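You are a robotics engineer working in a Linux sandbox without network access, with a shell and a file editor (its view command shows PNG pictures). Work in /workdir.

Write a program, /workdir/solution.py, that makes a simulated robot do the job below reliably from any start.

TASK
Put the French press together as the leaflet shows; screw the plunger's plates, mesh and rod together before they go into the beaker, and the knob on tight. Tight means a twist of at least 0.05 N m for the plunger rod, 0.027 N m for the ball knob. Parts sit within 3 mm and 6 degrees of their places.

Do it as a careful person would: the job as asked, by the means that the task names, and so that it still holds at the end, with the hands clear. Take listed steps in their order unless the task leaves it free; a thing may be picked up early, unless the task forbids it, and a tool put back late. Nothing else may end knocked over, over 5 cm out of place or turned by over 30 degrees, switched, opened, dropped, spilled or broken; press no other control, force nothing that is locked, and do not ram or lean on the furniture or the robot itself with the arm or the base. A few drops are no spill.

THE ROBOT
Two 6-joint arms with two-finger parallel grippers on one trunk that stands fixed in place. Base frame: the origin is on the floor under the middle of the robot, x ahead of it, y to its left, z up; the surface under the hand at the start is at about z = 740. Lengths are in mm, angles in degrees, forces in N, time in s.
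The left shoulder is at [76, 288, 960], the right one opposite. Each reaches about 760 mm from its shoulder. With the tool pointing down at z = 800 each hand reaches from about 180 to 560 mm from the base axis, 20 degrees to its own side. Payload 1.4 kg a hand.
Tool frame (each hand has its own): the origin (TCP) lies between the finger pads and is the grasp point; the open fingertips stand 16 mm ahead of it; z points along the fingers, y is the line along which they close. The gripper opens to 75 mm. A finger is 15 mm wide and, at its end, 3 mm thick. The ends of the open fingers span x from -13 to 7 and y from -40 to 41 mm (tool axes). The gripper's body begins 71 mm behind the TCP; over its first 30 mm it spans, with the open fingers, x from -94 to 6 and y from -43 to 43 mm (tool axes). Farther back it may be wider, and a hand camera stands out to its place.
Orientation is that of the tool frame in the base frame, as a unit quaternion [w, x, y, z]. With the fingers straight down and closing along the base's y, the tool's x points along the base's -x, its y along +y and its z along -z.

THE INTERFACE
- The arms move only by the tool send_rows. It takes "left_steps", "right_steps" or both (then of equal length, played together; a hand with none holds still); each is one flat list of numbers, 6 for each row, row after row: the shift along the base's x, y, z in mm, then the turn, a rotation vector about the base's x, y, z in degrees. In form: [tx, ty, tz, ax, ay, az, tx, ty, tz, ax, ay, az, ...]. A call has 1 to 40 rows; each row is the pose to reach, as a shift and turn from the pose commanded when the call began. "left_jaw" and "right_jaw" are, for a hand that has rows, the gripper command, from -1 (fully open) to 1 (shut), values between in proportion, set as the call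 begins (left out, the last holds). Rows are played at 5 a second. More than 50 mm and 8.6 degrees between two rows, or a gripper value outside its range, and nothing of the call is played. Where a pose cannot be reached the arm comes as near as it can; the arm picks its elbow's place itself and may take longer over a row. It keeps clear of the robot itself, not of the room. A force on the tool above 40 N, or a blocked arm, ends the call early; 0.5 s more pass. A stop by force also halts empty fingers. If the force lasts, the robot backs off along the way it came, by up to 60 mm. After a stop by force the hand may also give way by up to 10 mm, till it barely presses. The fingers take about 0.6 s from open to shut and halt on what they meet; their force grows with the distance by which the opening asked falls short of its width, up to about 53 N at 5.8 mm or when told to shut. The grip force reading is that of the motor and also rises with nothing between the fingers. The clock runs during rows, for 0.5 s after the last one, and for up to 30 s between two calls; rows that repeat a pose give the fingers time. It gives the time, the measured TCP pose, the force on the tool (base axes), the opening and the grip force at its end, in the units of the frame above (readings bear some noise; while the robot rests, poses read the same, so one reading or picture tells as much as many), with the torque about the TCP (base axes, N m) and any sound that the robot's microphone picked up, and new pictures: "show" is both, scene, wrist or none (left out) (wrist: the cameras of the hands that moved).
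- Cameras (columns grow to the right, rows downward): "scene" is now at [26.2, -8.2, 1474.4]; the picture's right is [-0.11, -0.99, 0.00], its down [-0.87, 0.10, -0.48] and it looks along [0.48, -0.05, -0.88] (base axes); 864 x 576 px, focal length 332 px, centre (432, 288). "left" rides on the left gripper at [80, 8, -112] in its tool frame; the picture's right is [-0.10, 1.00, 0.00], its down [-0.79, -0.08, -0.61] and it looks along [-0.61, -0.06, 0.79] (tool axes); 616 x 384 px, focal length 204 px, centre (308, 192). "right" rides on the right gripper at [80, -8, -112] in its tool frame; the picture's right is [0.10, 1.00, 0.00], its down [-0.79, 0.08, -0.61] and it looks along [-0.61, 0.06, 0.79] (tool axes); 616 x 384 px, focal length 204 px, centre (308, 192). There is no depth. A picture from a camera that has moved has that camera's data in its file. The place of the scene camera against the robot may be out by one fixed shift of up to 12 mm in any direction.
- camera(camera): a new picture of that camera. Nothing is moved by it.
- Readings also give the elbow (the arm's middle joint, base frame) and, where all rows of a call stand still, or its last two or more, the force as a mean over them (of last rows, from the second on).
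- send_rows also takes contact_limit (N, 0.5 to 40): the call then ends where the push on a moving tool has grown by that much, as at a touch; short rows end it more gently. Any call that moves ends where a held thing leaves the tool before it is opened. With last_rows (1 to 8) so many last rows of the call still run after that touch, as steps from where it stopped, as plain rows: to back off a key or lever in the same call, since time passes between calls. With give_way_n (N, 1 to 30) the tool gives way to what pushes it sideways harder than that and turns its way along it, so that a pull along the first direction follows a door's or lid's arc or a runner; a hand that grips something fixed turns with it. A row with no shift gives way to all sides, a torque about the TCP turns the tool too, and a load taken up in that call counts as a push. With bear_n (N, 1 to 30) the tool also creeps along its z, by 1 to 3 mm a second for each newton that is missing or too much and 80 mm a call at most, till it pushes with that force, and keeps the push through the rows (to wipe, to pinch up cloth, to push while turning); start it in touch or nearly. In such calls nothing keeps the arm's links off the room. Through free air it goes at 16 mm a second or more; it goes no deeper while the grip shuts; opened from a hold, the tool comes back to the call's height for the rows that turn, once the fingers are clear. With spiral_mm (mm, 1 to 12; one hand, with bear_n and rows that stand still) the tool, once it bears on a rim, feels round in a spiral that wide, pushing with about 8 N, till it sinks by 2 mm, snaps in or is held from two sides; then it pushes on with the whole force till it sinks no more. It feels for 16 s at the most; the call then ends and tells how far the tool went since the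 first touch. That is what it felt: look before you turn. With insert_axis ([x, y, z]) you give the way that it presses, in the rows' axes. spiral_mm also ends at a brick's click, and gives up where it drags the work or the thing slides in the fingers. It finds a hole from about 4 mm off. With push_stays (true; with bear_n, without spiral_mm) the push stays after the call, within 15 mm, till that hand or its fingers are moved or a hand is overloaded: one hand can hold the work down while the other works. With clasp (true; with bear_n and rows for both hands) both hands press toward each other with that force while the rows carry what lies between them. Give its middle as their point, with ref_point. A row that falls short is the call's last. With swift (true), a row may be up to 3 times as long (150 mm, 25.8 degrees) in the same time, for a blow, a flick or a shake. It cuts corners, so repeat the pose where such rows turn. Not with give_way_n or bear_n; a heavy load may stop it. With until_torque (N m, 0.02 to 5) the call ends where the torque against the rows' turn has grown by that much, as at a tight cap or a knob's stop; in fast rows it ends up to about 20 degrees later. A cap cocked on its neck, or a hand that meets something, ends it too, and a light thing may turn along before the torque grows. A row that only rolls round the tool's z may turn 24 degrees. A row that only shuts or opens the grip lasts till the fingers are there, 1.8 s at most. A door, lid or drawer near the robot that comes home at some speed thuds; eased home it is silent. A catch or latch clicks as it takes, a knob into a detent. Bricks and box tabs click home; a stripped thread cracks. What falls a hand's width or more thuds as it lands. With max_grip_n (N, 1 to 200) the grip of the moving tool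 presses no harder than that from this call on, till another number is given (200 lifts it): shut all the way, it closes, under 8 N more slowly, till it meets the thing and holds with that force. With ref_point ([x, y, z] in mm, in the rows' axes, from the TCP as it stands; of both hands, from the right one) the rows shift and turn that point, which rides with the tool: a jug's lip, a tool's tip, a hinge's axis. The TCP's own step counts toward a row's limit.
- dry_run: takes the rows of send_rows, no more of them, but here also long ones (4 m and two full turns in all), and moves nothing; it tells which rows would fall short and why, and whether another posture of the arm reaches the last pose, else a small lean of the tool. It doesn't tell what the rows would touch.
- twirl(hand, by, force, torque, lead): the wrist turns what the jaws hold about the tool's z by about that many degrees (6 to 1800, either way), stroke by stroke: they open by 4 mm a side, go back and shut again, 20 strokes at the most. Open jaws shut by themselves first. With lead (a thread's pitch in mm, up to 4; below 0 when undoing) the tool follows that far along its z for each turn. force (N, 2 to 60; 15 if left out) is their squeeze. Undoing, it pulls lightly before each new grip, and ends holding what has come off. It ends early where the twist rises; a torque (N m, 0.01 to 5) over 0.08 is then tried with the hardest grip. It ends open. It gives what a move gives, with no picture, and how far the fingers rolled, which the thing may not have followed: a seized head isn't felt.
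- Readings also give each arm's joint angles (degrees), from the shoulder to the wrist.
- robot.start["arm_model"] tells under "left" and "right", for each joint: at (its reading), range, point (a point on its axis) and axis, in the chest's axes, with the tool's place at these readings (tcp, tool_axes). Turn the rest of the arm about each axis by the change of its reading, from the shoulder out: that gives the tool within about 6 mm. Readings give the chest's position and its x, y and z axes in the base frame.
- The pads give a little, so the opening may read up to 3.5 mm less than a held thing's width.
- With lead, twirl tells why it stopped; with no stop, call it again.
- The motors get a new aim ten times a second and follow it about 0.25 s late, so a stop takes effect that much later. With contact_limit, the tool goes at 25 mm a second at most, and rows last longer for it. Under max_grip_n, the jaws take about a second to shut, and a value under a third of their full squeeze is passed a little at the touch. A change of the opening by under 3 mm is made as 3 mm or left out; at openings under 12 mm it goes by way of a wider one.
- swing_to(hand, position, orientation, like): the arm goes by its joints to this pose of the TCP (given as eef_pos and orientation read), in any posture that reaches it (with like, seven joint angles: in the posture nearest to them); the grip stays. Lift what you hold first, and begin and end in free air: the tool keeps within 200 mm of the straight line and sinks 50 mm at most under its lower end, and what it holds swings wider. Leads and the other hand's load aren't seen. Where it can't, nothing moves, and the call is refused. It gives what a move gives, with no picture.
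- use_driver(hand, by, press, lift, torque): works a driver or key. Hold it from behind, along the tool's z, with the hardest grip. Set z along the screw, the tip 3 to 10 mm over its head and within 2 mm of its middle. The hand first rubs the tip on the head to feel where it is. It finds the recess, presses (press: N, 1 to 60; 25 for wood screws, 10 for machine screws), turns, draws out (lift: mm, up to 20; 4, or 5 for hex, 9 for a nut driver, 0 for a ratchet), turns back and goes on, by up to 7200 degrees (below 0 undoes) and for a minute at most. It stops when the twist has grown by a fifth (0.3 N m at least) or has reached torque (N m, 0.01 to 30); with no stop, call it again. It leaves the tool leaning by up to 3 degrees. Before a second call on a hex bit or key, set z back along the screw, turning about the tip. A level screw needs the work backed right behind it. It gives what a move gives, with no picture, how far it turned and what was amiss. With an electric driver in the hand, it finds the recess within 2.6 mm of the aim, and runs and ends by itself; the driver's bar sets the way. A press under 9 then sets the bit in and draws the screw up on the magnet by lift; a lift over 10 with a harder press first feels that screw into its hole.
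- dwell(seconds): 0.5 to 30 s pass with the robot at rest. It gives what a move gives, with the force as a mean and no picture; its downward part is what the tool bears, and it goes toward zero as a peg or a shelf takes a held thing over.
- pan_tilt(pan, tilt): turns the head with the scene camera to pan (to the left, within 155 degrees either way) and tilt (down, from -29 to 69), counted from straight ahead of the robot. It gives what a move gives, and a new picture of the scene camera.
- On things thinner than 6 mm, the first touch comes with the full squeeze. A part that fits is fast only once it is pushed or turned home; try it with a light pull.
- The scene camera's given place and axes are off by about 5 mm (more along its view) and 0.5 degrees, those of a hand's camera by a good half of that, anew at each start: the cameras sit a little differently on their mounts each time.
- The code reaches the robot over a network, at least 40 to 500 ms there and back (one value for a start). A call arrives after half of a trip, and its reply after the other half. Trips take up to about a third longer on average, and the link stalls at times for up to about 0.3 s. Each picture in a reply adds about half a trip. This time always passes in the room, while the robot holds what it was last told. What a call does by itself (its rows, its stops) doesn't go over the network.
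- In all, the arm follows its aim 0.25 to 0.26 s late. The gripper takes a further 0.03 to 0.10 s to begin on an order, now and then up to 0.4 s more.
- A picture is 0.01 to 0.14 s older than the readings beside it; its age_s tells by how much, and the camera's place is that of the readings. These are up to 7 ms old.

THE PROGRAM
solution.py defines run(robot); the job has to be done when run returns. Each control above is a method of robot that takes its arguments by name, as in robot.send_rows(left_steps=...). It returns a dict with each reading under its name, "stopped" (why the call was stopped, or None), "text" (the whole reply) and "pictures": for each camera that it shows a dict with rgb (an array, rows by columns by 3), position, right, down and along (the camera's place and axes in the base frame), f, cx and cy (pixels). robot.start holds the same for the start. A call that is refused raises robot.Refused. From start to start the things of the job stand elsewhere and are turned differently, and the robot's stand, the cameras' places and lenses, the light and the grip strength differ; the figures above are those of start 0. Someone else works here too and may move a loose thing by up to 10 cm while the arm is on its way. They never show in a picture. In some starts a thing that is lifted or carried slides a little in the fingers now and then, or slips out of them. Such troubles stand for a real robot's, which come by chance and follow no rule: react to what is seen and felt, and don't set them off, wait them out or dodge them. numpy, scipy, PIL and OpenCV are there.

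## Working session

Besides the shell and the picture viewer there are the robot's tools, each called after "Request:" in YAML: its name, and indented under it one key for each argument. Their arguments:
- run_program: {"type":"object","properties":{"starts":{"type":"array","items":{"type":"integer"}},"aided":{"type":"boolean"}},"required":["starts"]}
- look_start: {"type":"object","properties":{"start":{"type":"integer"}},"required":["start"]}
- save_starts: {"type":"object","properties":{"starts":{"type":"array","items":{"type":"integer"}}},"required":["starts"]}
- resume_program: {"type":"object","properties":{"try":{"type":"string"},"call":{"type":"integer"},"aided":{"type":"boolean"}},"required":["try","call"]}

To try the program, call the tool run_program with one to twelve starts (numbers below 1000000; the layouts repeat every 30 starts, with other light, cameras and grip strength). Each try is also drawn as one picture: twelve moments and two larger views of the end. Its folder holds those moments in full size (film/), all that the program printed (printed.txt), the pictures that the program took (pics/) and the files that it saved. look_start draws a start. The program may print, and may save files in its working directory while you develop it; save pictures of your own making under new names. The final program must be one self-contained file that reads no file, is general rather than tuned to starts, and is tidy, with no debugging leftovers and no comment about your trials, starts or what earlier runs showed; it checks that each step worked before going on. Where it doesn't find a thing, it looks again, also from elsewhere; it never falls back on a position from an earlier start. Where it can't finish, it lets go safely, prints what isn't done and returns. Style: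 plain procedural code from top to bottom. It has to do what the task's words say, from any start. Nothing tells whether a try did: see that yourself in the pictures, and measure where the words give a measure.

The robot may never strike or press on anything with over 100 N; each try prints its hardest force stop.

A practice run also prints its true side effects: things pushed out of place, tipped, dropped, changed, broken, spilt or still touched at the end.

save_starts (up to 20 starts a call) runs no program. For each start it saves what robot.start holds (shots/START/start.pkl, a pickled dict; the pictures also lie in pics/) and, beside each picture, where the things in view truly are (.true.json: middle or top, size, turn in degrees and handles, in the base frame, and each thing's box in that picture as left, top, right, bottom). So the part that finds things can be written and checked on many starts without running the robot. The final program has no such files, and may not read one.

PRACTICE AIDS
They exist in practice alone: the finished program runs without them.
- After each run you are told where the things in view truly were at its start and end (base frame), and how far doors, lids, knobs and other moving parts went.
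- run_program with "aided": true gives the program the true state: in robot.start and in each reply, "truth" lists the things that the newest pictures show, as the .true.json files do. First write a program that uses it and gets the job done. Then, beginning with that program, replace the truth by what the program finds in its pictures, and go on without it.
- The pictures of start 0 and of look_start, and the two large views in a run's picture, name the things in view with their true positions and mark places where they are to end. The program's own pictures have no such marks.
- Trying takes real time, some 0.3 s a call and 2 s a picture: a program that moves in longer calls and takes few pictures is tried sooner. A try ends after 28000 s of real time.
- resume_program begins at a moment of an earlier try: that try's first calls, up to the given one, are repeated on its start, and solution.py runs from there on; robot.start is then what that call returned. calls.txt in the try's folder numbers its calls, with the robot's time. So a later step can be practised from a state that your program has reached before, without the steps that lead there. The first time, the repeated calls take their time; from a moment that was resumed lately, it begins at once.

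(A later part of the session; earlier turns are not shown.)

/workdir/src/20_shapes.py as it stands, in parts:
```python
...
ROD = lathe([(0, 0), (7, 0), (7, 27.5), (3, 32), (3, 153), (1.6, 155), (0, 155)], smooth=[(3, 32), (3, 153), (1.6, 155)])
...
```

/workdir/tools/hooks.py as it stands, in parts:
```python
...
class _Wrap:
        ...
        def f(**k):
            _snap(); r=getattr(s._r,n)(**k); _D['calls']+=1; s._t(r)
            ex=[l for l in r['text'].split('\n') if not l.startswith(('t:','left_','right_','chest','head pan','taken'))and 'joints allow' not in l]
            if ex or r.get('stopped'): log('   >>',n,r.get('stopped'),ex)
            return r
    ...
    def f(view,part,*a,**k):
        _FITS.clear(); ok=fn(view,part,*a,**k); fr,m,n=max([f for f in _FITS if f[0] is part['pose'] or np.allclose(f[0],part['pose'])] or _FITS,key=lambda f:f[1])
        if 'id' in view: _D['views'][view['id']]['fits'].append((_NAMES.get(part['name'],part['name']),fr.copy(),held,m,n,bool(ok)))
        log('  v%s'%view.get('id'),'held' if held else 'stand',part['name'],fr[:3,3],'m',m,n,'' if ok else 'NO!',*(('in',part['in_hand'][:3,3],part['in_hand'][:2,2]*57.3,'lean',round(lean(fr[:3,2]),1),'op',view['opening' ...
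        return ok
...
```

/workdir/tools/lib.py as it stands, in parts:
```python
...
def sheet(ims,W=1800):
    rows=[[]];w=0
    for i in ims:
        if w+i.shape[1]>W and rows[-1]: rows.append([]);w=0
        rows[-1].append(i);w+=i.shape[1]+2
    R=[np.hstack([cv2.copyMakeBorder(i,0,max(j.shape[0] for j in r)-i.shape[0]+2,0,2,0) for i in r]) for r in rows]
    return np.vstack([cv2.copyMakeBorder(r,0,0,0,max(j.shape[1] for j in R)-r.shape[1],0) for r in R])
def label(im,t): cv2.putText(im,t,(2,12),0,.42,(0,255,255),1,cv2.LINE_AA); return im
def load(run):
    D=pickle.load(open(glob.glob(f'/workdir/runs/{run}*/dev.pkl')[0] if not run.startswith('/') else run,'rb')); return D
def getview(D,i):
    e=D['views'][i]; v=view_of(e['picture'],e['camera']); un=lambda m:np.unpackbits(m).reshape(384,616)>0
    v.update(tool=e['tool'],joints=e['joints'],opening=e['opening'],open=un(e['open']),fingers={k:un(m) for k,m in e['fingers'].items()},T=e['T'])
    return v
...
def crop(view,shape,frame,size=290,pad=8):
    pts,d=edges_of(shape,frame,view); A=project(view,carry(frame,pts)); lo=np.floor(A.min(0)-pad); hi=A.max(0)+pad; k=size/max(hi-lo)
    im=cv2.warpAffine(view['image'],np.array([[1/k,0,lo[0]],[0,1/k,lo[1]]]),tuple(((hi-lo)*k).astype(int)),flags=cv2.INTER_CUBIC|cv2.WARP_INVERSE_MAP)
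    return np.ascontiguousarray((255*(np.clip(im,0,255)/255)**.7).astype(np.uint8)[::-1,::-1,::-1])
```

```bash
cd /workdir && cat src/80_job.py src/90_run.py; cat tools/hooks.py; ls tools exp runs
```

```text
# ---------------------------------------------------------------- the job

def survey(robot):
    """Calibrate both arms and find the trays and all parts."""
    parts = [new_part("frame", FRAME, 0, 0.4, 89, 5, 4, 200, 32.4), new_part("beaker", BEAKER, 4, 0.28, 113, 4, 60, 25),
             new_part("bottom plate", PLATE, 4, 0.55, 5, 10, 50, 30), new_part("mesh", MESH, 16, 0.55, 1, 9, 51.5, 30),
             new_part("spring plate", SPRING, 16, 0.5, 3, 10, 52, 30), new_part("rod", ROD, 4, 0.42, 125, 0, 6, 200),
             new_part("collar", COLLAR, 4, 0.4, 21, 12, 59.5, 25), new_part("lid", LID, 4, 0.5, 12, 10, 59.5, 25),
             new_part("knob", KNOB, 4, 0.45, 12.3, 6, 27.3, 200)]
    for part in parts:
        part["stack"] = [part]
    job = dict(parts=parts, left=new_arm(robot, "left"), right=new_arm(robot, "right"), **{part["name"]: part for part in parts})
    park(job["left"])
    park(job["right"])
    for pan, tilt in [(0, 55), (12, 48), (-12, 62), (0, 40)]:
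        scene = scene_view(robot, pan, tilt)
        job["trays"] = [find_tray(scene, blue) for blue in (0, 1)]
        if all(tray is not None for tray in job["trays"]):
            break
    else:
        raise Mishap("the two trays are not to be seen")
    for side, names in [("left", ["bottom plate", "spring plate", "rod", "mesh"]), ("right", ["collar", "lid", "knob", "beaker"])]:
        arm = job[side]
        job["trays"], views = calibrate(arm, job["trays"])
        centre = job["trays"][side == "left"][:3, 3]
        for name in names:
            if not find(job, job[name], views[:4], centre, 100):
                look_for(job, arm, job[name], centre, 130)
        if side == "left":
            park(arm)
    look_for(job, job["right"], job["frame"], (job["trays"][0] + job["trays"][1])[:3, 3] / 2, 140)
    job["place"] = work_place(job, scene)
    return job


def work_place(job, scene):
    """The free place on the table that is nearest to both shoulders."""
    places, colours, seen = table_map(scene, TABLE)
    _, labels = cv2.connectedComponents((~seen | (colours.mean(2) < 0.5)).astype(np.uint8))
    floor = np.isin(labels, labels[0][labels[0] > 0])
    free = 2 * cv2.distanceTransform((~floor).astype(np.uint8), cv2.DIST_L2, 5) > 80
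    for tray in job["trays"]:
        free &= np.linalg.norm(np.maximum(np.abs(carry(inverse(tray), places)[..., :2]) - 100, 0), axis=2) > 58
    for part in apart_from(job, job["frame"]):
        free &= np.linalg.norm((places - spot(part, 0))[..., :2], axis=2) > part["shape"]["radius"] + 95
    left, right = (np.linalg.norm((places - job[side]["shoulder"])[..., :2], axis=2) for side in ("left", "right"))
    costs = np.where(free & (places[..., 0] > 300), np.maximum(right, left - 35), np.inf)
    return places[np.unravel_index(costs.argmin(), costs.shape)] if free.any() else spot(job["frame"], 0)


def fetch_frame(job):
    """Stand the frame where both hands can work above it."""
    frame, place = job["frame"], job["place"]
    if length((place - spot(frame, 0))[:2]) < 25:
        return
    arm, other = sorted((job["left"], job["right"]), key=lambda arm: length(spot(frame, 0) - arm["shoulder"]))
    park(other)
    side = 1 if frame["pose"][:3, 0] @ level(bearing(arm, spot(frame, 0)) + 90) < 0 else -1
    take(job, arm, frame, place + UP * 40, side)
    lift(arm, frame, 25)
    others = apart_from(job, frame)
    yaw = best_stance(arm, [frame["in_hand"]], place, 30, 36, others)[1]
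    see_held(travel(arm, holding(frame["in_hand"], yaw, place + UP * 25), others, frame, look=True), frame)
    move(arm, holding(frame["in_hand"], yaw, place + UP * 8), step=8)
    lower(arm, frame["in_hand"][:3, 3], place - UP * 10, 3, 4)
    put_at(frame, pose(place, rotation(UP * heading((tool_pose(arm) @ frame["in_hand"])[:2, 0]))))
    if not see_standing(let_go(arm, frame, 55), frame, 12):
        raise Mishap("the frame doesn't stand where it was put")
    if arm is job["left"]:
        park(arm)


def seat_beaker(job):
    arm, beaker, frame = job["right"], job["beaker"], job["frame"]
    take(job, arm, beaker, spot(frame, 115))
    lift(arm, beaker, 30)
    yaw = bring(job, arm, beaker, 0, frame, 98, 10)
    thread_on(arm, beaker, 0, frame, 98, 10, yaw)
    lower(arm, beaker["in_hand"][:3, 3], spot(frame, 35), 12)
    short = lower(arm, beaker["in_hand"][:3, 3], spot(frame, 5), 4) - 5
    join(beaker, frame, 10)
    view = let_go(arm, beaker, 50)
    if short > 4 or not see_standing(view, frame, 6):
        raise Mishap("the beaker didn't go down into the frame")


def stack_disc(job, disc, guide, mouth, seat):
    """Put the mesh or the spring plate on the bottom plate's stud, which ends mouth above the foot of guide."""
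    arm = job["left"]
    take(job, arm, disc, spot(guide, mouth + 25))
    lift(arm, disc, 35)
    yaw = bring(job, arm, disc, 0, guide, mouth, seat)
    thread_on(arm, disc, 0, guide, mouth, 12, yaw)
    join(disc, guide, seat)
    if not see_standing(let_go(arm, disc, 50), disc, 3):
        raise Mishap(f"the {disc['name']} doesn't lie on the bottom plate")


def set_rod(job):
    """Stand the rod on the stud, and leave the open fingers round it."""
    arm, rod, spring = job["left"], job["rod"], job["spring plate"]
    take(job, arm, rod, spot(spring, 43))
    lift(arm, rod, 35)
    yaw = bring(job, arm, rod, 0, spring, 18, 6)
    thread_on(arm, rod, 0, spring, 18, 9, yaw)
    join(rod, spring, 12)
    let_go(arm, rod, 0)


def run_rod_down(job, hold, yaws, least, most):
    """Spin the rod by its shaft for at least so many degrees, till the plates turn along with it."""
    arm, rod, spring = job["left"], job["rod"], job["spring plate"]
    sweep = yaws[0] - yaws[-1]
    for done in np.arange(0, most, sweep):
        spin = heading(spring["pose"][:2, 0])
        stroke(arm, rod, spring, hold, yaws, 200)
        if done > least and abs(wrapped(heading(spring["pose"][:2, 0]) - spin, 36)) > 9:
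            return


def screw_rod(job):
    """Run the rod down, then tighten it by its nut, with the hand leaning so that the shaft passes the palm."""
    arm, rod, spring = job["left"], job["rod"], job["spring plate"]
    by_nut = planned_hold(dict(rod, grip=25), -48)
    for least, most in [(5.3 * 360, 7.2 * 360), (0, 720), (0, 720)]:
        by_shaft, yaws = wrist_sweep(arm, rod)
        run_rod_down(job, by_shaft, yaws, least, most)
        rod["pose"][2, 3] = spot(spring, 6)[2]
        yaw = bearing(arm, spot(rod, 0)) + 112
        wind_to(arm, rod, by_shaft, yaws[0], opening=44)
        see_standing(move(arm, holding(by_nut, yaw, spot(rod, 100)), look=True), spring, 8)
        see_standing(move(arm, holding(by_nut, yaw, spot(rod, 25)), step=10, look=True), spring, 8)
        tight = [tighten(arm, rod, spring, by_nut, yaw, 14, force, torque) for force, torque in [(15, 0.07), (18, 0.085)]]
        move(arm, holding(by_nut, yaw, spot(rod, 100)), holding(by_shaft, yaws[0], spot(rod, 0)), step=12)
        if all(tight):
            wind_to(arm, rod, by_shaft, yaws[4])
            see_standing(shift_hand(arm, UP * 55, step=10, look=True), spring, 16)
            rod.update(shape=PLUNGER, pose=spring["pose"] @ pose(UP * 6), grip=115)
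            return
    raise Mishap("the rod doesn't get tight")


def sink_plunger(job):
    arm, rod, frame = job["left"], job["rod"], job["frame"]
    take(job, arm, rod, spot(frame, 168))
    lift(arm, rod, 35)
    yaw = bring(job, arm, rod, -18, frame, 135, 31)
    thread_on(arm, rod, -18, frame, 135, 16, yaw)
    lower(arm, carry(rod["in_hand"], UP * -18), spot(frame, 25), 10)
    short = lower(arm, carry(rod["in_hand"], UP * -18), spot(frame, 7), 4) - 6
    join(rod, frame, 31)
    view = let_go(arm, rod, 62)
    if short > 4 or not see_standing(view, frame, 16):
        raise Mishap("the plunger didn't go down to the beaker's bottom")


def seat_collar(job):
    arm, collar, frame = job["right"], job["collar"], job["frame"]
    take(job, arm, collar, spot(frame, 200))
    lift(arm, collar, 30)
    yaw = bring(job, arm, collar, 0, frame, 186, 118.5)
    move(arm, holding(collar["in_hand"], yaw, spot(frame, 145)), step=10)
    thread_on(arm, collar, 0, frame, 135, 10, yaw)
    short = lower(arm, collar["in_hand"][:3, 3], spot(frame, 113.5), 3) - 5
    join(collar, frame, 118.5)
    if not see_standing(let_go(arm, collar, 72), collar, 4):
        raise Mishap("the collar doesn't sit in the beaker")


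def seat_lid(job):
    arm, lid, collar = job["right"], job["lid"], job["collar"]
    take(job, arm, lid, spot(collar, 82))
    lift(arm, lid, 30)
    yaw = bring(job, arm, lid, 0, collar, 67.5, 18)
    thread_on(arm, lid, 0, collar, 67.5, 12, yaw)
    lower(arm, lid["in_hand"][:3, 3], spot(collar, 30), 8)
    short = lower(arm, lid["in_hand"][:3, 3], spot(collar, 13), 3) - 5
    join(lid, collar, 18)
    if not see_standing(let_go(arm, lid, 62), lid, 4):
        raise Mishap("the lid doesn't sit on the collar")


def set_knob(job):
    """Stand the knob on the rod's tip, and leave the open fingers round it."""
    arm, knob, lid = job["right"], job["knob"], job["lid"]
    take(job, arm, knob, spot(lid, 64))
    lift(arm, knob, 30)
    yaw = bring(job, arm, knob, 0, lid, 49.5, 40)
    thread_on(arm, knob, 0, lid, 49.5, 4, yaw, push=2.5)
    join(knob, lid, 46)
    let_go(arm, knob, 0)


def screw_knob(job):
    arm, knob, lid = job["right"], job["knob"], job["lid"]
    hold, yaws = wrist_sweep(arm, knob)
    for turns in (6.2, 1, 1, 1):
        for _ in np.arange(0, 360 * turns, yaws[0] - yaws[-1]):
            stroke(arm, knob, lid, hold, yaws, 15)
        if all([tighten(arm, knob, lid, hold, yaws[4] + 18, knob["width"], force, torque) for force, torque in [(14, 0.04), (17, 0.05)]]):
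            shift_hand(arm, UP * 35, step=10, look=True)
            return
    raise Mishap("the knob doesn't get tight")


def run(robot):
    job = survey(robot)
    fetch_frame(job)
    seat_beaker(job)
    park(job["right"])
    stack_disc(job, job["mesh"], job["bottom plate"], 30, 10)
    stack_disc(job, job["spring plate"], job["mesh"], 20, 2)
    set_rod(job)
    screw_rod(job)
    sink_plunger(job)
    park(job["left"])
    seat_collar(job)
    seat_lid(job)
    set_knob(job)
    screw_knob(job)
    park(job["right"])

# ================= DEV HOOKS =================
import pickle as _pk, time as _time, traceback as _tb, base64 as _b64, zlib as _zl, sys as _sys
np.set_printoptions(precision=1,suppress=True,linewidth=220)
_LOG=open('log.txt','w'); _D=dict(T={},views=[],calls=0,t=0,last={},snap={}); _JOB={}
_NAMES={'frame':'copper frame','beaker':'glass beaker','mesh':'mesh disc','rod':'plunger rod','collar':'strainer collar','lid':'copper lid','knob':'ball knob'}
_SHAPES={'frame':FRAME,'beaker':BEAKER,'bottom plate':PLATE,'mesh':MESH,'spring plate':SPRING,'rod':ROD,'collar':COLLAR,'lid':LID,'knob':KNOB}
def log(*a): print(f"[{_D['calls']} {_D['t']:.0f}]",*[np.round(x,2) if isinstance(x,(float,np.floating)) else x for x in a],file=_LOG,flush=True)
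class _P(_pk.Pickler):
    def persistent_id(s,o):
        if isinstance(o,_Wrap): return 'robot'
        if isinstance(o,dict):
            for n,sh in _SHAPES.items():
                if o is sh: return n
            if 'field' in o: return 'view'
def _snap():
    import io
    if _JOB:
        b=io.BytesIO(); _P(b).dump((_JOB['job'],_D['T'])); _D['snap'][_D['calls']]=_zl.compress(b.getvalue())
def restore(robot):
    import io
    class U(_pk.Unpickler):
        def persistent_load(s,i): return robot if i=='robot' else _SHAPES.get(i)
    job,T=U(io.BytesIO(_zl.decompress(_b64.b64decode(STATE)))).load(); _D['T']={**T,**_D['T']}; _JOB['job']=job; _D['calls']=STATE_CALL
    return job
class _Wrap:
    def __init__(s,r): s._r=r; s.start=r.start; s.Refused=r.Refused; s._t(r.start)
    def _t(s,r):
        for t in r.get('truth') or []: _D['T'][t['name']]=t
        if 't' in r: _D['t']=r['t']; _D['last']=r
    def __getattr__(s,n):
        def f(**k):
            _snap(); r=getattr(s._r,n)(**k); _D['calls']+=1; s._t(r)
            ex=[l for l in r['text'].split('\n') if not l.startswith(('t:','left_','right_','chest','head pan','taken'))and 'joints allow' not in l]
            if ex or r.get('stopped'): log('   >>',n,r.get('stopped'),ex)
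            return r
        return f
def truth(n):
    t=_D['T'].get(_NAMES.get(n,n))
    if not t: return ''
    c=np.array([*t['centre'][:2],t['foot_top_z'][0]],float)
    if n=='frame': c-=21*level(t['yaw'])
    return f"{c[0]:.0f} {c[1]:.0f} {c[2]:.0f} t{t.get('tilt')} y{t.get('yaw'):.0f}"
_hand_view=hand_view
def hand_view(arm,picture):
    v=_hand_view(arm,picture); v['id']=len(_D['views'])
    _D['views'].append(dict(picture=picture,side=arm['side'],camera=v['camera'],tool=v['tool'],opening=v['opening'],joints=v['joints'],call=_D['calls'],T=dict(_D['T']),fits=[],open=np.packbits(v['open']),fingers={k:np.packbits(m) for k,m in v['fingers'].items()}))
    return v
_calibrate=calibrate
def calibrate(arm,trays):
    trays,views=_calibrate(arm,trays)
    for v in views: _D['views'][v['id']].update(camera=v['camera'],tool=v['tool'])
    log('cal',arm['side'],arm['offsets'],arm['mount'][:3,3],len(views)); return trays,views
_run=run
def run(robot):
    t0=_time.time()
    try: _run(_Wrap(robot))
    except Exception: log(_tb.format_exc()); print(_tb.format_exc()[-200:])
    finally:
        log('real',_time.time()-t0,'cpu',_time.process_time()); _D.pop('last'); _pk.dump(_D,open('dev.pkl','wb'))
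_fit=fit; _FITS=[]
def fit(*a,**k): r=_fit(*a,**k); _FITS.append(r); return r
_locate=locate
def locate(*a,**k): r=_locate(*a,**k); _FITS.append(r); return r
def _seen(fn,held):
    def f(view,part,*a,**k):
        _FITS.clear(); ok=fn(view,part,*a,**k); fr,m,n=max([f for f in _FITS if f[0] is part['pose'] or np.allclose(f[0],part['pose'])] or _FITS,key=lambda f:f[1])
        if 'id' in view: _D['views'][view['id']]['fits'].append((_NAMES.get(part['name'],part['name']),fr.copy(),held,m,n,bool(ok)))
        log('  v%s'%view.get('id'),'held' if held else 'stand',part['name'],fr[:3,3],'m',m,n,'' if ok else 'NO!',*(('in',part['in_hand'][:3,3],part['in_hand'][:2,2]*57.3,'lean',round(lean(fr[:3,2]),1),'op',view['opening']) if held else ('y',round(heading(fr[:2,0])))),'|',truth(part['name']))
        return ok
    return f
see_standing=_seen(see_standing,False); see_held=_seen(see_held,True)
_find=find
def find(job,part,views,*a,**k):
    _JOB['job']=job; ok=_find(job,part,views,*a,**k); log('find',part['name'],ok,[v['id'] for v in views],part['pose'][:3,3] if ok else '','|',truth(part['name'])); return ok
_send=send
def send(arm,*g,**k):
    r=_send(arm,*g,**k)
    if _D.get('verbose'): log('      mv',tool_pose(arm)[:3,3],'lag',(aim_pose(arm)-tool_pose(arm))[:3,3],'F',arm['force'],'op',arm['opening'],_D['last'][arm['side']+'_grasp_force'])
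    return r
def _logged(name):
    fn=globals()[name]
    def f(*a,**k):
        r=fn(*a,**k)
        if name=='best_stance': log(name,'pitch',round(lean(-r[0][:3,2])),'twist',round(r[1]-bearing(a[0],a[2])))
        else: log(name.upper() if 'parts' in a[0] and name!='take' else name,*[x['name'] for x in a if isinstance(x,dict) and 'name' in x],'' if r is None or isinstance(r,dict) else r,rels() if name in ('stroke','tighten','screw_rod','screw_knob') else '')
        return r
    globals()[name]=f
def rels():
    T=_D['T']; y=lambda n:T.get(n,{}).get('yaw',0)
    return f"r-s {wrapped(y('plunger rod')-y('spring plate')):.0f} k-r {wrapped(y('ball knob')-y('plunger rod')):.0f} | {truth('rod')} | {truth('knob')}"
for _n in ('lower','take','best_stance','thread_on','let_go','stroke','tighten','fetch_frame','seat_beaker','stack_disc','set_rod','screw_rod','sink_plunger','seat_collar','seat_lid','set_knob','screw_knob'):
    if _n in globals(): _logged(_n)
exp:
e1.py
e10.py
e11.py
e2.py
e3.py
e4.py
e5.py
e6.py
e7.py
e8.py
e9.py
state.py

runs:
002_start1
004_start26
005_start26
006_start23
006_start25
006_start26
007_start26
008_start11
008_start25
008_start5
009_start25
010_start11
010_start12
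010_start18
010_start22
010_start25
010_start9
011_start25
012_start25
013_start25
014_start25
015_start25
016_start25
017_start25
018_start25
019_start25
020_start25
021_start25
022_start25
023_start25
024_start25
025_start25
026_start0
026_start11
026_start12
026_start18
026_start22
026_start5

tools:
L
build.py
bundle.py
crop.py
dev.py
fingers.py
hooks.py
kin.py
lib.py
mont.py
ref010.pkl
rings.py
sag.py
sag2.py
show.py
side.py
state.py
sub.py
tab.py
trayfit.py
zerr.py
```

```bash
cd /workdir && cat tools/lib.py tools/show.py tools/crop.py tools/L tools/zerr.py tools/state.py; W=170 tools/L 026_start5 | tail -60
```

```text
import glob,pickle,sys,os
for _f in sorted(glob.glob('/workdir/src/*.py')): exec(compile(open(_f).read(),_f,'exec'))
np.set_printoptions(precision=2,suppress=True,linewidth=200)
SH={'copper frame':FRAME,'glass beaker':BEAKER,'bottom plate':PLATE,'mesh disc':MESH,'spring plate':SPRING,'plunger rod':ROD,'strainer collar':COLLAR,'copper lid':LID,'ball knob':KNOB,'blue tray':TRAY,'teal tray':TRAY}
def tpose(t):
    c=np.array([*t['centre'][:2],t['foot_top_z'][0]],float)
    if t['name']=='copper frame': c-=21*level(t['yaw'])
    return pose(c,rotation(UP*t['yaw']))
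def overlay(view,items,k=5,pad=10,size=None):
    "items: (shape,frame,others)"
    P=[]
    for it in items:
        pts,d=edges_of(it[0],it[1],view,it[2] if len(it)>2 else ())
        pl,px,n,seen=edge_lines(view,it[1],pts,d); P.append(px[seen])
    A=np.vstack(P)
    if len(A)==0: return np.zeros((20,20,3),np.uint8)
    lo=np.floor(A.min(0)-pad); hi=A.max(0)+pad
    if size: k=size/max(hi-lo)
    M=np.array([[1/k,0,lo[0]],[0,1/k,lo[1]]])
    im=cv2.warpAffine(view['image'],M,tuple(((hi-lo)*k).astype(int)),flags=cv2.INTER_CUBIC|cv2.WARP_INVERSE_MAP)
    im=np.ascontiguousarray((255*(np.clip(im,0,255)/255)**.7).astype(np.uint8)[...,::-1])
    for px,c in zip(P,[(0,255,0),(0,0,255),(255,0,255),(0,255,255)]*3):
        for p in (px-lo)*k: cv2.circle(im,(int(p[0]*4),int(p[1]*4)),4,c,-1,cv2.LINE_AA,2)
    return np.ascontiguousarray(im[::-1,::-1])
def sheet(ims,W=1800):
    rows=[[]];w=0
    for i in ims:
        if w+i.shape[1]>W and rows[-1]: rows.append([]);w=0
        rows[-1].append(i);w+=i.shape[1]+2
    R=[np.hstack([cv2.copyMakeBorder(i,0,max(j.shape[0] for j in r)-i.shape[0]+2,0,2,0) for i in r]) for r in rows]
    return np.vstack([cv2.copyMakeBorder(r,0,0,0,max(j.shape[1] for j in R)-r.shape[1],0) for r in R])
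def label(im,t): cv2.putText(im,t,(2,12),0,.42,(0,255,255),1,cv2.LINE_AA); return im
def load(run):
    D=pickle.load(open(glob.glob(f'/workdir/runs/{run}*/dev.pkl')[0] if not run.startswith('/') else run,'rb')); return D
def getview(D,i):
    e=D['views'][i]; v=view_of(e['picture'],e['camera']); un=lambda m:np.unpackbits(m).reshape(384,616)>0
    v.update(tool=e['tool'],joints=e['joints'],opening=e['opening'],open=un(e['open']),fingers={k:un(m) for k,m in e['fingers'].items()},T=e['T'])
    return v
_C={}
def refviews(tag,side=None):
    for (s,i),(t,sd,tool,cam) in pickle.load(open('/workdir/tools/ref010.pkl','rb')).items():
        if t==tag and side in(None,sd):
            if s not in _C: _C[s]=load(f'010_start{s}')
            v=getview(_C[s],i); v['tool']=tool; v['camera']=cam; v['T']=_C[s]['T']; v['s']=s; v['i']=i
            yield v
def crop(view,shape,frame,size=290,pad=8):
    pts,d=edges_of(shape,frame,view); A=project(view,carry(frame,pts)); lo=np.floor(A.min(0)-pad); hi=A.max(0)+pad; k=size/max(hi-lo)
    im=cv2.warpAffine(view['image'],np.array([[1/k,0,lo[0]],[0,1/k,lo[1]]]),tuple(((hi-lo)*k).astype(int)),flags=cv2.INTER_CUBIC|cv2.WARP_INVERSE_MAP)
    return np.ascontiguousarray((255*(np.clip(im,0,255)/255)**.7).astype(np.uint8)[::-1,::-1,::-1])
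exec(open('/workdir/tools/lib.py').read())
D=load(sys.argv[1]); size=int(sys.argv[2]); ims=[]
for a in sys.argv[3:]:
    raw=a.endswith('r'); i=int(a.rstrip('r')); v=getview(D,i); fits={f[0]:f[1] for f in D["views"][i]["fits"]}
    if raw or not fits:
        im=np.ascontiguousarray(np.asarray(D['views'][i]['picture']['rgb'])[::-1,::-1,::-1]); im=cv2.resize(im,None,fx=size/400,fy=size/400,interpolation=cv2.INTER_CUBIC)
    else:
        it=[(SH[n],p) for n,p in fits.items()]
        im=overlay(v,[(s,p,[o for o in it if o[1] is not p]) for s,p in it],size=size,pad=14)
    ims.append(label(im,a))
cv2.imwrite('/workdir/view/a.png',sheet(ims))
# crop.py RUN size ids : raw crops round the fingers
exec(open('/workdir/tools/lib.py').read())
ims=[]; size=int(sys.argv[1])
for a in sys.argv[2:]:
    if '_' in a: D=load(a); continue
    v=getview(D,int(a)); c=project(v,carry(v['tool'],[0,0,14])); h=int(os.environ.get('H',62))
    im=cv2.warpAffine(v['image'],np.array([[2*h/size,0,c[0]-h],[0,2*h/size,c[1]-h]]),(size,size),flags=cv2.INTER_CUBIC|cv2.WARP_INVERSE_MAP)
    ims.append(label(np.ascontiguousarray((255*(np.clip(im,0,255)/255)**.75).astype(np.uint8)[::-1,::-1,::-1]),a))
cv2.imwrite('/workdir/view/a.png',sheet(ims))
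#!/bin/bash
# tools/L run [from] [to] : compact log
sed -n "${2:-1},${3:-9999}p" /workdir/runs/$1*/log.txt | sed 's/\.0\b//g; s/  */ /g; s/\[ /[/g; s/ \]/]/g; s/, /,/g' | cut -c1-${W:-220}
import re,sys,glob
for r in sorted(sum((glob.glob(f'/workdir/runs/{a}*') for a in sys.argv[1:]),[])):
    L=open(r+'/log.txt').read().split('\n'); out=[]; held=None; guide=None; first=None
    for l in L:
        m=re.search(r'(held|stand) ([a-z ]+) \[([^\]]*)\] m (\S+).*\| (-?\d+) (-?\d+) (-?\d+)',l)
        if m and 'NO!' not in l:
            e=[float(a)-float(b) for a,b in zip(m[3].split(),m.groups()[4:])]
            if m[1]=='held': held=(m[2],e)
            else: guide=(m[2],e)
        if '] lower' in l and held and guide and held[0]!=first:
            first=held[0]; d=[a-b for a,b in zip(held[1],guide[1])]
            out.append(f"{held[0][:6]} {d[0]:+.1f} {d[1]:+.1f} z{held[1][2]:+.1f}/{guide[1][2]:+.1f}")
    print(r.split('/')[-1],' | '.join(o for o in out if not o.startswith('frame')))
import pickle,glob,sys,base64
D=pickle.load(open(glob.glob(f'/workdir/runs/{sys.argv[1]}*/dev.pkl')[0],'rb'))
open('/workdir/exp/state.py','w').write('STATE=%r\nSTATE_CALL=%s\n'%(base64.b64encode(D['snap'][int(sys.argv[2])]),sys.argv[-1]))
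[121 281] take spring plate 
[123 285] v54 held spring plate [495.9 154.8 792.5] m 0.85 92 in [-1.6 -0. 13.7] [-3.2 0.2] lean 0.8 op 50.5 | 493 150 792 t1 y-90
[123 285] best_stance pitch 3 twist 0
[124 288] v55 held spring plate [437.9 238.7 803.7] m 0.84 92 in [-1.6 -0.1 13.6] [-3.3 0.2] lean 0.3 op 50.5 | 434 233 803 t1 y-66
[124 288] v55 stand mesh [408.1 244.8 755.3] m 0.92 83 y -31 | 404 239 754 t0 y-120
[126 291] v56 held spring plate [408.1 243.9 783.2] m 0.85 92 in [-1.6 -0.1 13.7] [-3.3 0.2] lean 0.5 op 50.5 | 404 239 783 t1 y-66
[126 291] v56 stand mesh [408.2 244.7 755.3] m 0.8 46 y -31 | 404 239 754 t0 y-120
[131 297] v57 held spring plate [408.6 244.7 779.6] m 0.87 92 in [-1.6 -0.1 13.7] [-3.4 0.2] lean 0.1 op 50.5 | 404 239 779 t1 y-66
[131 297] v57 stand mesh [408.2 244.8 755.3] m 0.9 43 y -31 | 404 239 754 t0 y-120
[138 307] lower 0.58 
[138 307] thread_on spring plate mesh 
[141 312] let_go spring plate 
[141 312] v58 stand spring plate [407.1 244.7 757.2] m 0.96 86 y 114 | 404 240 756 t0 y-66
[141 312] STACK_DISC spring plate mesh 
[141 312] best_stance pitch 0 twist 0
[142 315] v59 stand rod [408.2 153.5 744.] m 0.48 129 y 0 | 405 150 744 t0 y-90
[143 317] v60 stand rod [410. 152.4 744.] m 0.5 146 y 0 | 405 150 744 t0 y-90
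[145 319] v61 stand rod [414.3 149.1 744.] m 0.45 171 y 0 | 405 150 744 t0 y-90
[146 322] v62 held rod [411.1 151.2 743.2] m 0.44 104 in [-7.1 -0.8 123.8] [-0.4 0.] lean 0.2 op 4.6 | 405 149 744 t0 y-90
[146 322] take rod 
[148 326] v63 held rod [411.1 151.8 762.8] m 0.39 105 in [-6.8 -0.7 136.2] [-0.6 -0.] lean 1.3 op 4.6 | 404 150 779 t1 y-90
[148 326] best_stance pitch 1 twist 0
[149 328] v64 held rod [436.6 238.6 782.5] m 0.49 107 in [-6.8 -0.4 144.] [-0.6 -0.1] lean 0.2 op 4.6 | 426 236 811 t0 y-77
[149 328] v64 stand spring plate [407.8 243.9 757.1] m 0.98 84 y 114 | 404 240 756 t0 y-66
[151 331] v65 held rod [407.1 243.9 783.1] m 0.61 106 in [-7.1 -1.1 143.8] [-0.4 0.2] lean 0.2 op 4.6 | 397 241 804 t0 y-77
[151 331] v65 stand spring plate [406.9 244.5 757.1] m 0.96 70 y 114 | 404 240 756 t0 y-66
[156 337] v66 held rod [406.3 244.6 779.4] m 0.59 106 in [-6.9 -1.2 143.9] [-0.5 0.2] lean 0.2 op 4.6 | 396 241 800 t0 y-77
[156 337] v66 stand spring plate [407.3 245.1 757.] m 0.96 69 y 115 | 404 240 756 t0 y-66
[160 342] v67 held rod [406.4 245. 777.8] m 0.6 106 in [-6.8 -1. 144.1] [-0.5 0.1] lean 0.1 op 4.6 | 396 241 799 t0 y-77
[160 342] v67 stand spring plate [407.1 245.2 757.] m 0.97 68 y 116 | 404 240 756 t0 y-66
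[166 350] lower -0.67 
[166 350] thread_on rod spring plate 
[169 354] let_go rod 
[169 354] SET_ROD 
[170 359] v69 stand spring plate [409.1 247.4 757.] m 0.99 65 y 115 | 404 240 756 t0 y-66
[175 366] Traceback (most recent call last):
 File "solution.py",line 1308,in run
 try: _run(_Wrap(robot))
 ~~~~^^^^^^^^^^^^^^
 File "solution.py",line 1243,in run
 screw_rod(job)
 ~~~~~~~~~^^^^^
 File "solution.py",line 1335,in f
 r=fn(*a,**k)
 File "solution.py",line 1156,in screw_rod
 run_rod_down(job,by_shaft,yaws,least,most)
 ~~~~~~~~~~~~^^^^^^^^^^^^^^^^^^^^^^^^^^^^^^^^^^
 File "solution.py",line 1145,in run_rod_down
 stroke(arm,rod,spring,hold,yaws,200)
 ~~~~~~^^^^^^^^^^^^^^^^^^^^^^^^^^^^^^^^^^^
 File "solution.py",line 1335,in f
 r=fn(*a,**k)
 File "solution.py",line 1004,in stroke
 grip_in_place(arm,part,guide,hold,view,part["width"],squeeze)
 ~~~~~~~~~~~~~^^^^^^^^^^^^^^^^^^^^^^^^^^^^^^^^^^^^^^^^^^^^^^^^^^^^^^
 File "solution.py",line 992,in grip_in_place
 raise Mishap(f"the fingers missed the {part['name']}")
<run_path>.Mishap: the fingers missed the rod

[175 366] real 423.82 cpu 77.17
```

```bash
cd /workdir && W=150 tools/L 026_start11 | grep -v best_stance | head -70; python3 tools/zerr.py 026 022 023
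```

```text
[8 22] cal left [0. 0.6 -1.2 3.1 0.6 -0.8] [-4. -0.4 1.9] 5
[8 22] find bottom plate True [1,3,5,7] [490.1 286.2 744.1] | 492 289 744 t0 y-88
[8 22] find spring plate True [1,3,5,7] [581.3 199.1 756.] | 585 201 756 t0 y-88
[8 22] find rod True [1,3,5,7] [495. 196.6 744.] | 495 199 744 t0 y-88
[8 22] find mesh True [1,3,5,7] [579.4 289.1 756.3] | 582 291 756 t0 y-88
[14 72] cal right [-0.3 1.6 -2.5 7. -0.2 -3.3] [-1. -0.7 3.2] 5
[14 72] find collar True [11,13,15,17] [597.5 -205. 744.1] | 598 -207 744 t0 y-90
[14 72] find lid True [11,13,15,17] [498.1 -299. 744.] | 502 -303 744 t0 y-90
[14 72] find knob True [11,13,15,17] [500.4 -203.7 744.] | 502 -207 744 t0 y-90
[14 72] find beaker True [11,13,15,17] [597.4 -301.6 743.4] | 598 -303 744 t0 y-90
[16 93] find frame True [20,21] [618.9 11.9 739.7] | 616 10 740 t0 y-118
[18 109] v22 stand frame [612.3 7.1 738.7] m 0.62 441 y -125 | 616 10 740 t0 y-118
[19 111] v23 stand frame [613.2 7. 739.2] m 0.58 611 y -122 | 616 10 740 t0 y-118
[24 117] v24 stand frame [613.5 7.4 738.7] m 0.62 602 y -119 | 616 10 740 t0 y-118
[25 119] v25 held frame [608.6 6.4 740.4] m 0.29 563 in [52.3 -35.5 70.5] [-35.9 0.4] lean 0.4 op 5.5 | 608 10 739 t3 y-130
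[25 119] take frame 
[27 123] v26 held frame [593.4 13.6 736.1] m 0.19 615 in [52.2 -35.6 70.5] [-35.8 0.4] lean 3.3 op 5.5 | 597 16 749 t4 y-130
[28 126] v27 held frame [377.7 -15.4 738.9] m 0.19 615 in [52. -35.7 71.] [-35.6 0.5] lean 2.6 op 5.5 | 382 -11 752 t3 y-147
[31 131] lower 10.02 
[34 136] let_go frame 
[34 136] v28 stand frame [382.2 -18. 740.1] m 0.68 459 y -136 | 384 -16 740 t0 y-148
[35 141] FETCH_FRAME 
[36 146] v29 stand beaker [598.7 -299.4 742.9] m 0.54 292 y 0 | 598 -303 744 t0 y-90
[37 147] v30 stand beaker [598.3 -299.6 742.7] m 0.57 330 y 0 | 598 -303 744 t0 y-90
[41 152] v31 stand beaker [598.4 -300.1 742.5] m 0.57 373 y 0 | 598 -303 744 t0 y-90
[42 154] v32 held beaker [597.4 -299.7 745.] m 0.47 348 in [40.3 -0.3 109.6] [-20.7 0.2] lean 0.1 op 59.7 | 598 -303 744 t0 y-90
[42 154] take beaker 
[44 158] v33 held beaker [594.6 -299. 781.3] m 0.46 351 in [40.5 -0.1 109.] [-20.8 0.1] lean 0.6 op 59.7 | 596 -303 779 t0 y-90
[45 162] v34 held beaker [402.8 -0.4 860.5] m 0.44 351 in [40.7 0.1 108.9] [-21. -0.] lean 0.7 op 59.7 | 404 -6 854 t1 y-49
[45 162] v34 stand frame [384.5 -7.7 739.7] m 0.48 301 y -133 | 384 -16 740 t0 y-148
[47 165] v35 held beaker [381.7 -10.8 843.] m 0.46 351 in [40.4 0.2 108.9] [-20.8 -0.1] lean 1.2 op 59.7 | 383 -17 835 t1 y-48
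[47 165] v35 stand frame [384.4 -6.8 740.1] m 0.37 410 NO! y -133 | 384 -16 740 t0 y-148
[52 170] v36 held beaker [384.4 -7.3 841.4] m 0.45 351 in [40.2 0. 108.9] [-20.7 0.] lean 0.6 op 59.7 | 385 -14 834 t1 y-48
[52 170] v36 stand frame [384.4 -6.9 740.5] m 0.41 410 y -133 | 384 -16 740 t0 y-148
[58 178] lower -0.28 
[58 178] thread_on beaker frame 
[63 186] lower -0.06 
[70 195] lower 10.06 
[73 200] let_go beaker 
[73 200] Traceback (most recent call last):
 File "solution.py",line 1308,in run
 try: _run(_Wrap(robot))
 ~~~~^^^^^^^^^^^^^^
 File "solution.py",line 1238,in run
 seat_beaker(job)
 ~~~~~~~~~~~^^^^^
 File "solution.py",line 1335,in f
 r=fn(*a,**k)
 File "solution.py",line 1113,in seat_beaker
 raise Mishap("the beaker didn't go down into the frame")
<run_path>.Mishap: the beaker didn't go down into the frame

[73 200] real 269.54 cpu 66.52
022_start25 rod -0.2 +1.2 z-1.7/-1.8 | collar +1.1 +0.2 z+0.0/-0.8 | lid -0.1 -1.3 z+1.8/-0.2 | knob -1.5 -3.2 z+6.1/-0.2
023_start25 knob +0.7 +0.9 z+0.5/+0.4
026_start0 beaker +1.6 +0.4 z-0.1/-1.6 | mesh +3.1 -0.2 z-3.1/+0.2
026_start11 beaker -1.0 -2.4 z+7.4/+0.5
026_start12 beaker +2.0 +0.3 z-1.3/-0.7 | mesh -0.3 +0.5 z+2.0/+0.9 | spring +1.1 -0.9 z-1.0/+1.3 | rod +0.2 +0.4 z+2.0/+1.8
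026_start18 beaker -0.1 -0.7 z+2.4/+0.1 | mesh +4.6 -1.0 z-2.5/+0.9
026_start22 beaker +0.1 +0.4 z+1.3/+0.0 | mesh -1.4 +0.4 z+3.4/+0.1 | spring -0.5 +0.4 z+1.3/+0.8 | rod +0.4 -0.6 z-0.8/+0.9
026_start5 beaker +1.1 +0.6 z-1.1/-0.4 | mesh +1.1 +0.1 z-17.8/-0.1 | spring +0.4 -0.1 z+0.6/+1.3 | rod +7.3 -1.2 z-21.2/+1.0
```

```bash
cd /workdir && cat > /tmp/rodv.py <<'EOF'
exec(open('/workdir/tools/lib.py').read())
ims=[]
for r in ['026_start5','026_start12','026_start22','022_start25']:
    D=load(r)
    ids=[i for i,v in enumerate(D['views']) if any(f[0]=='plunger rod' for f in v['fits'])]
    print(r,ids)
    for i in [ids[0],ids[2],ids[4]]:
        v=getview(D,i); fr=[f[1] for f in D['views'][i]['fits'] if f[0]=='plunger rod'][0]
        ims.append(label(crop(v,ROD,fr,size=620,pad=16),f'{r[4:]} {i}'))
cv2.imwrite('/workdir/view/a.png',sheet(ims,2100))
EOF
python3 /tmp/rodv.py
```

```text
026_start5 [59, 60, 61, 62, 63, 64, 65, 66, 67]
026_start12 [62, 63, 64, 65, 66, 67, 68, 69, 89, 90, 91, 92, 93, 94, 95, 96]
026_start22 [59, 60, 61, 62, 63, 64, 65, 66, 92, 93, 94, 95, 96, 97, 98, 99, 100, 101, 102]
022_start25 [1, 2, 3, 4, 5, 6, 7, 8, 9, 10, 11]
```

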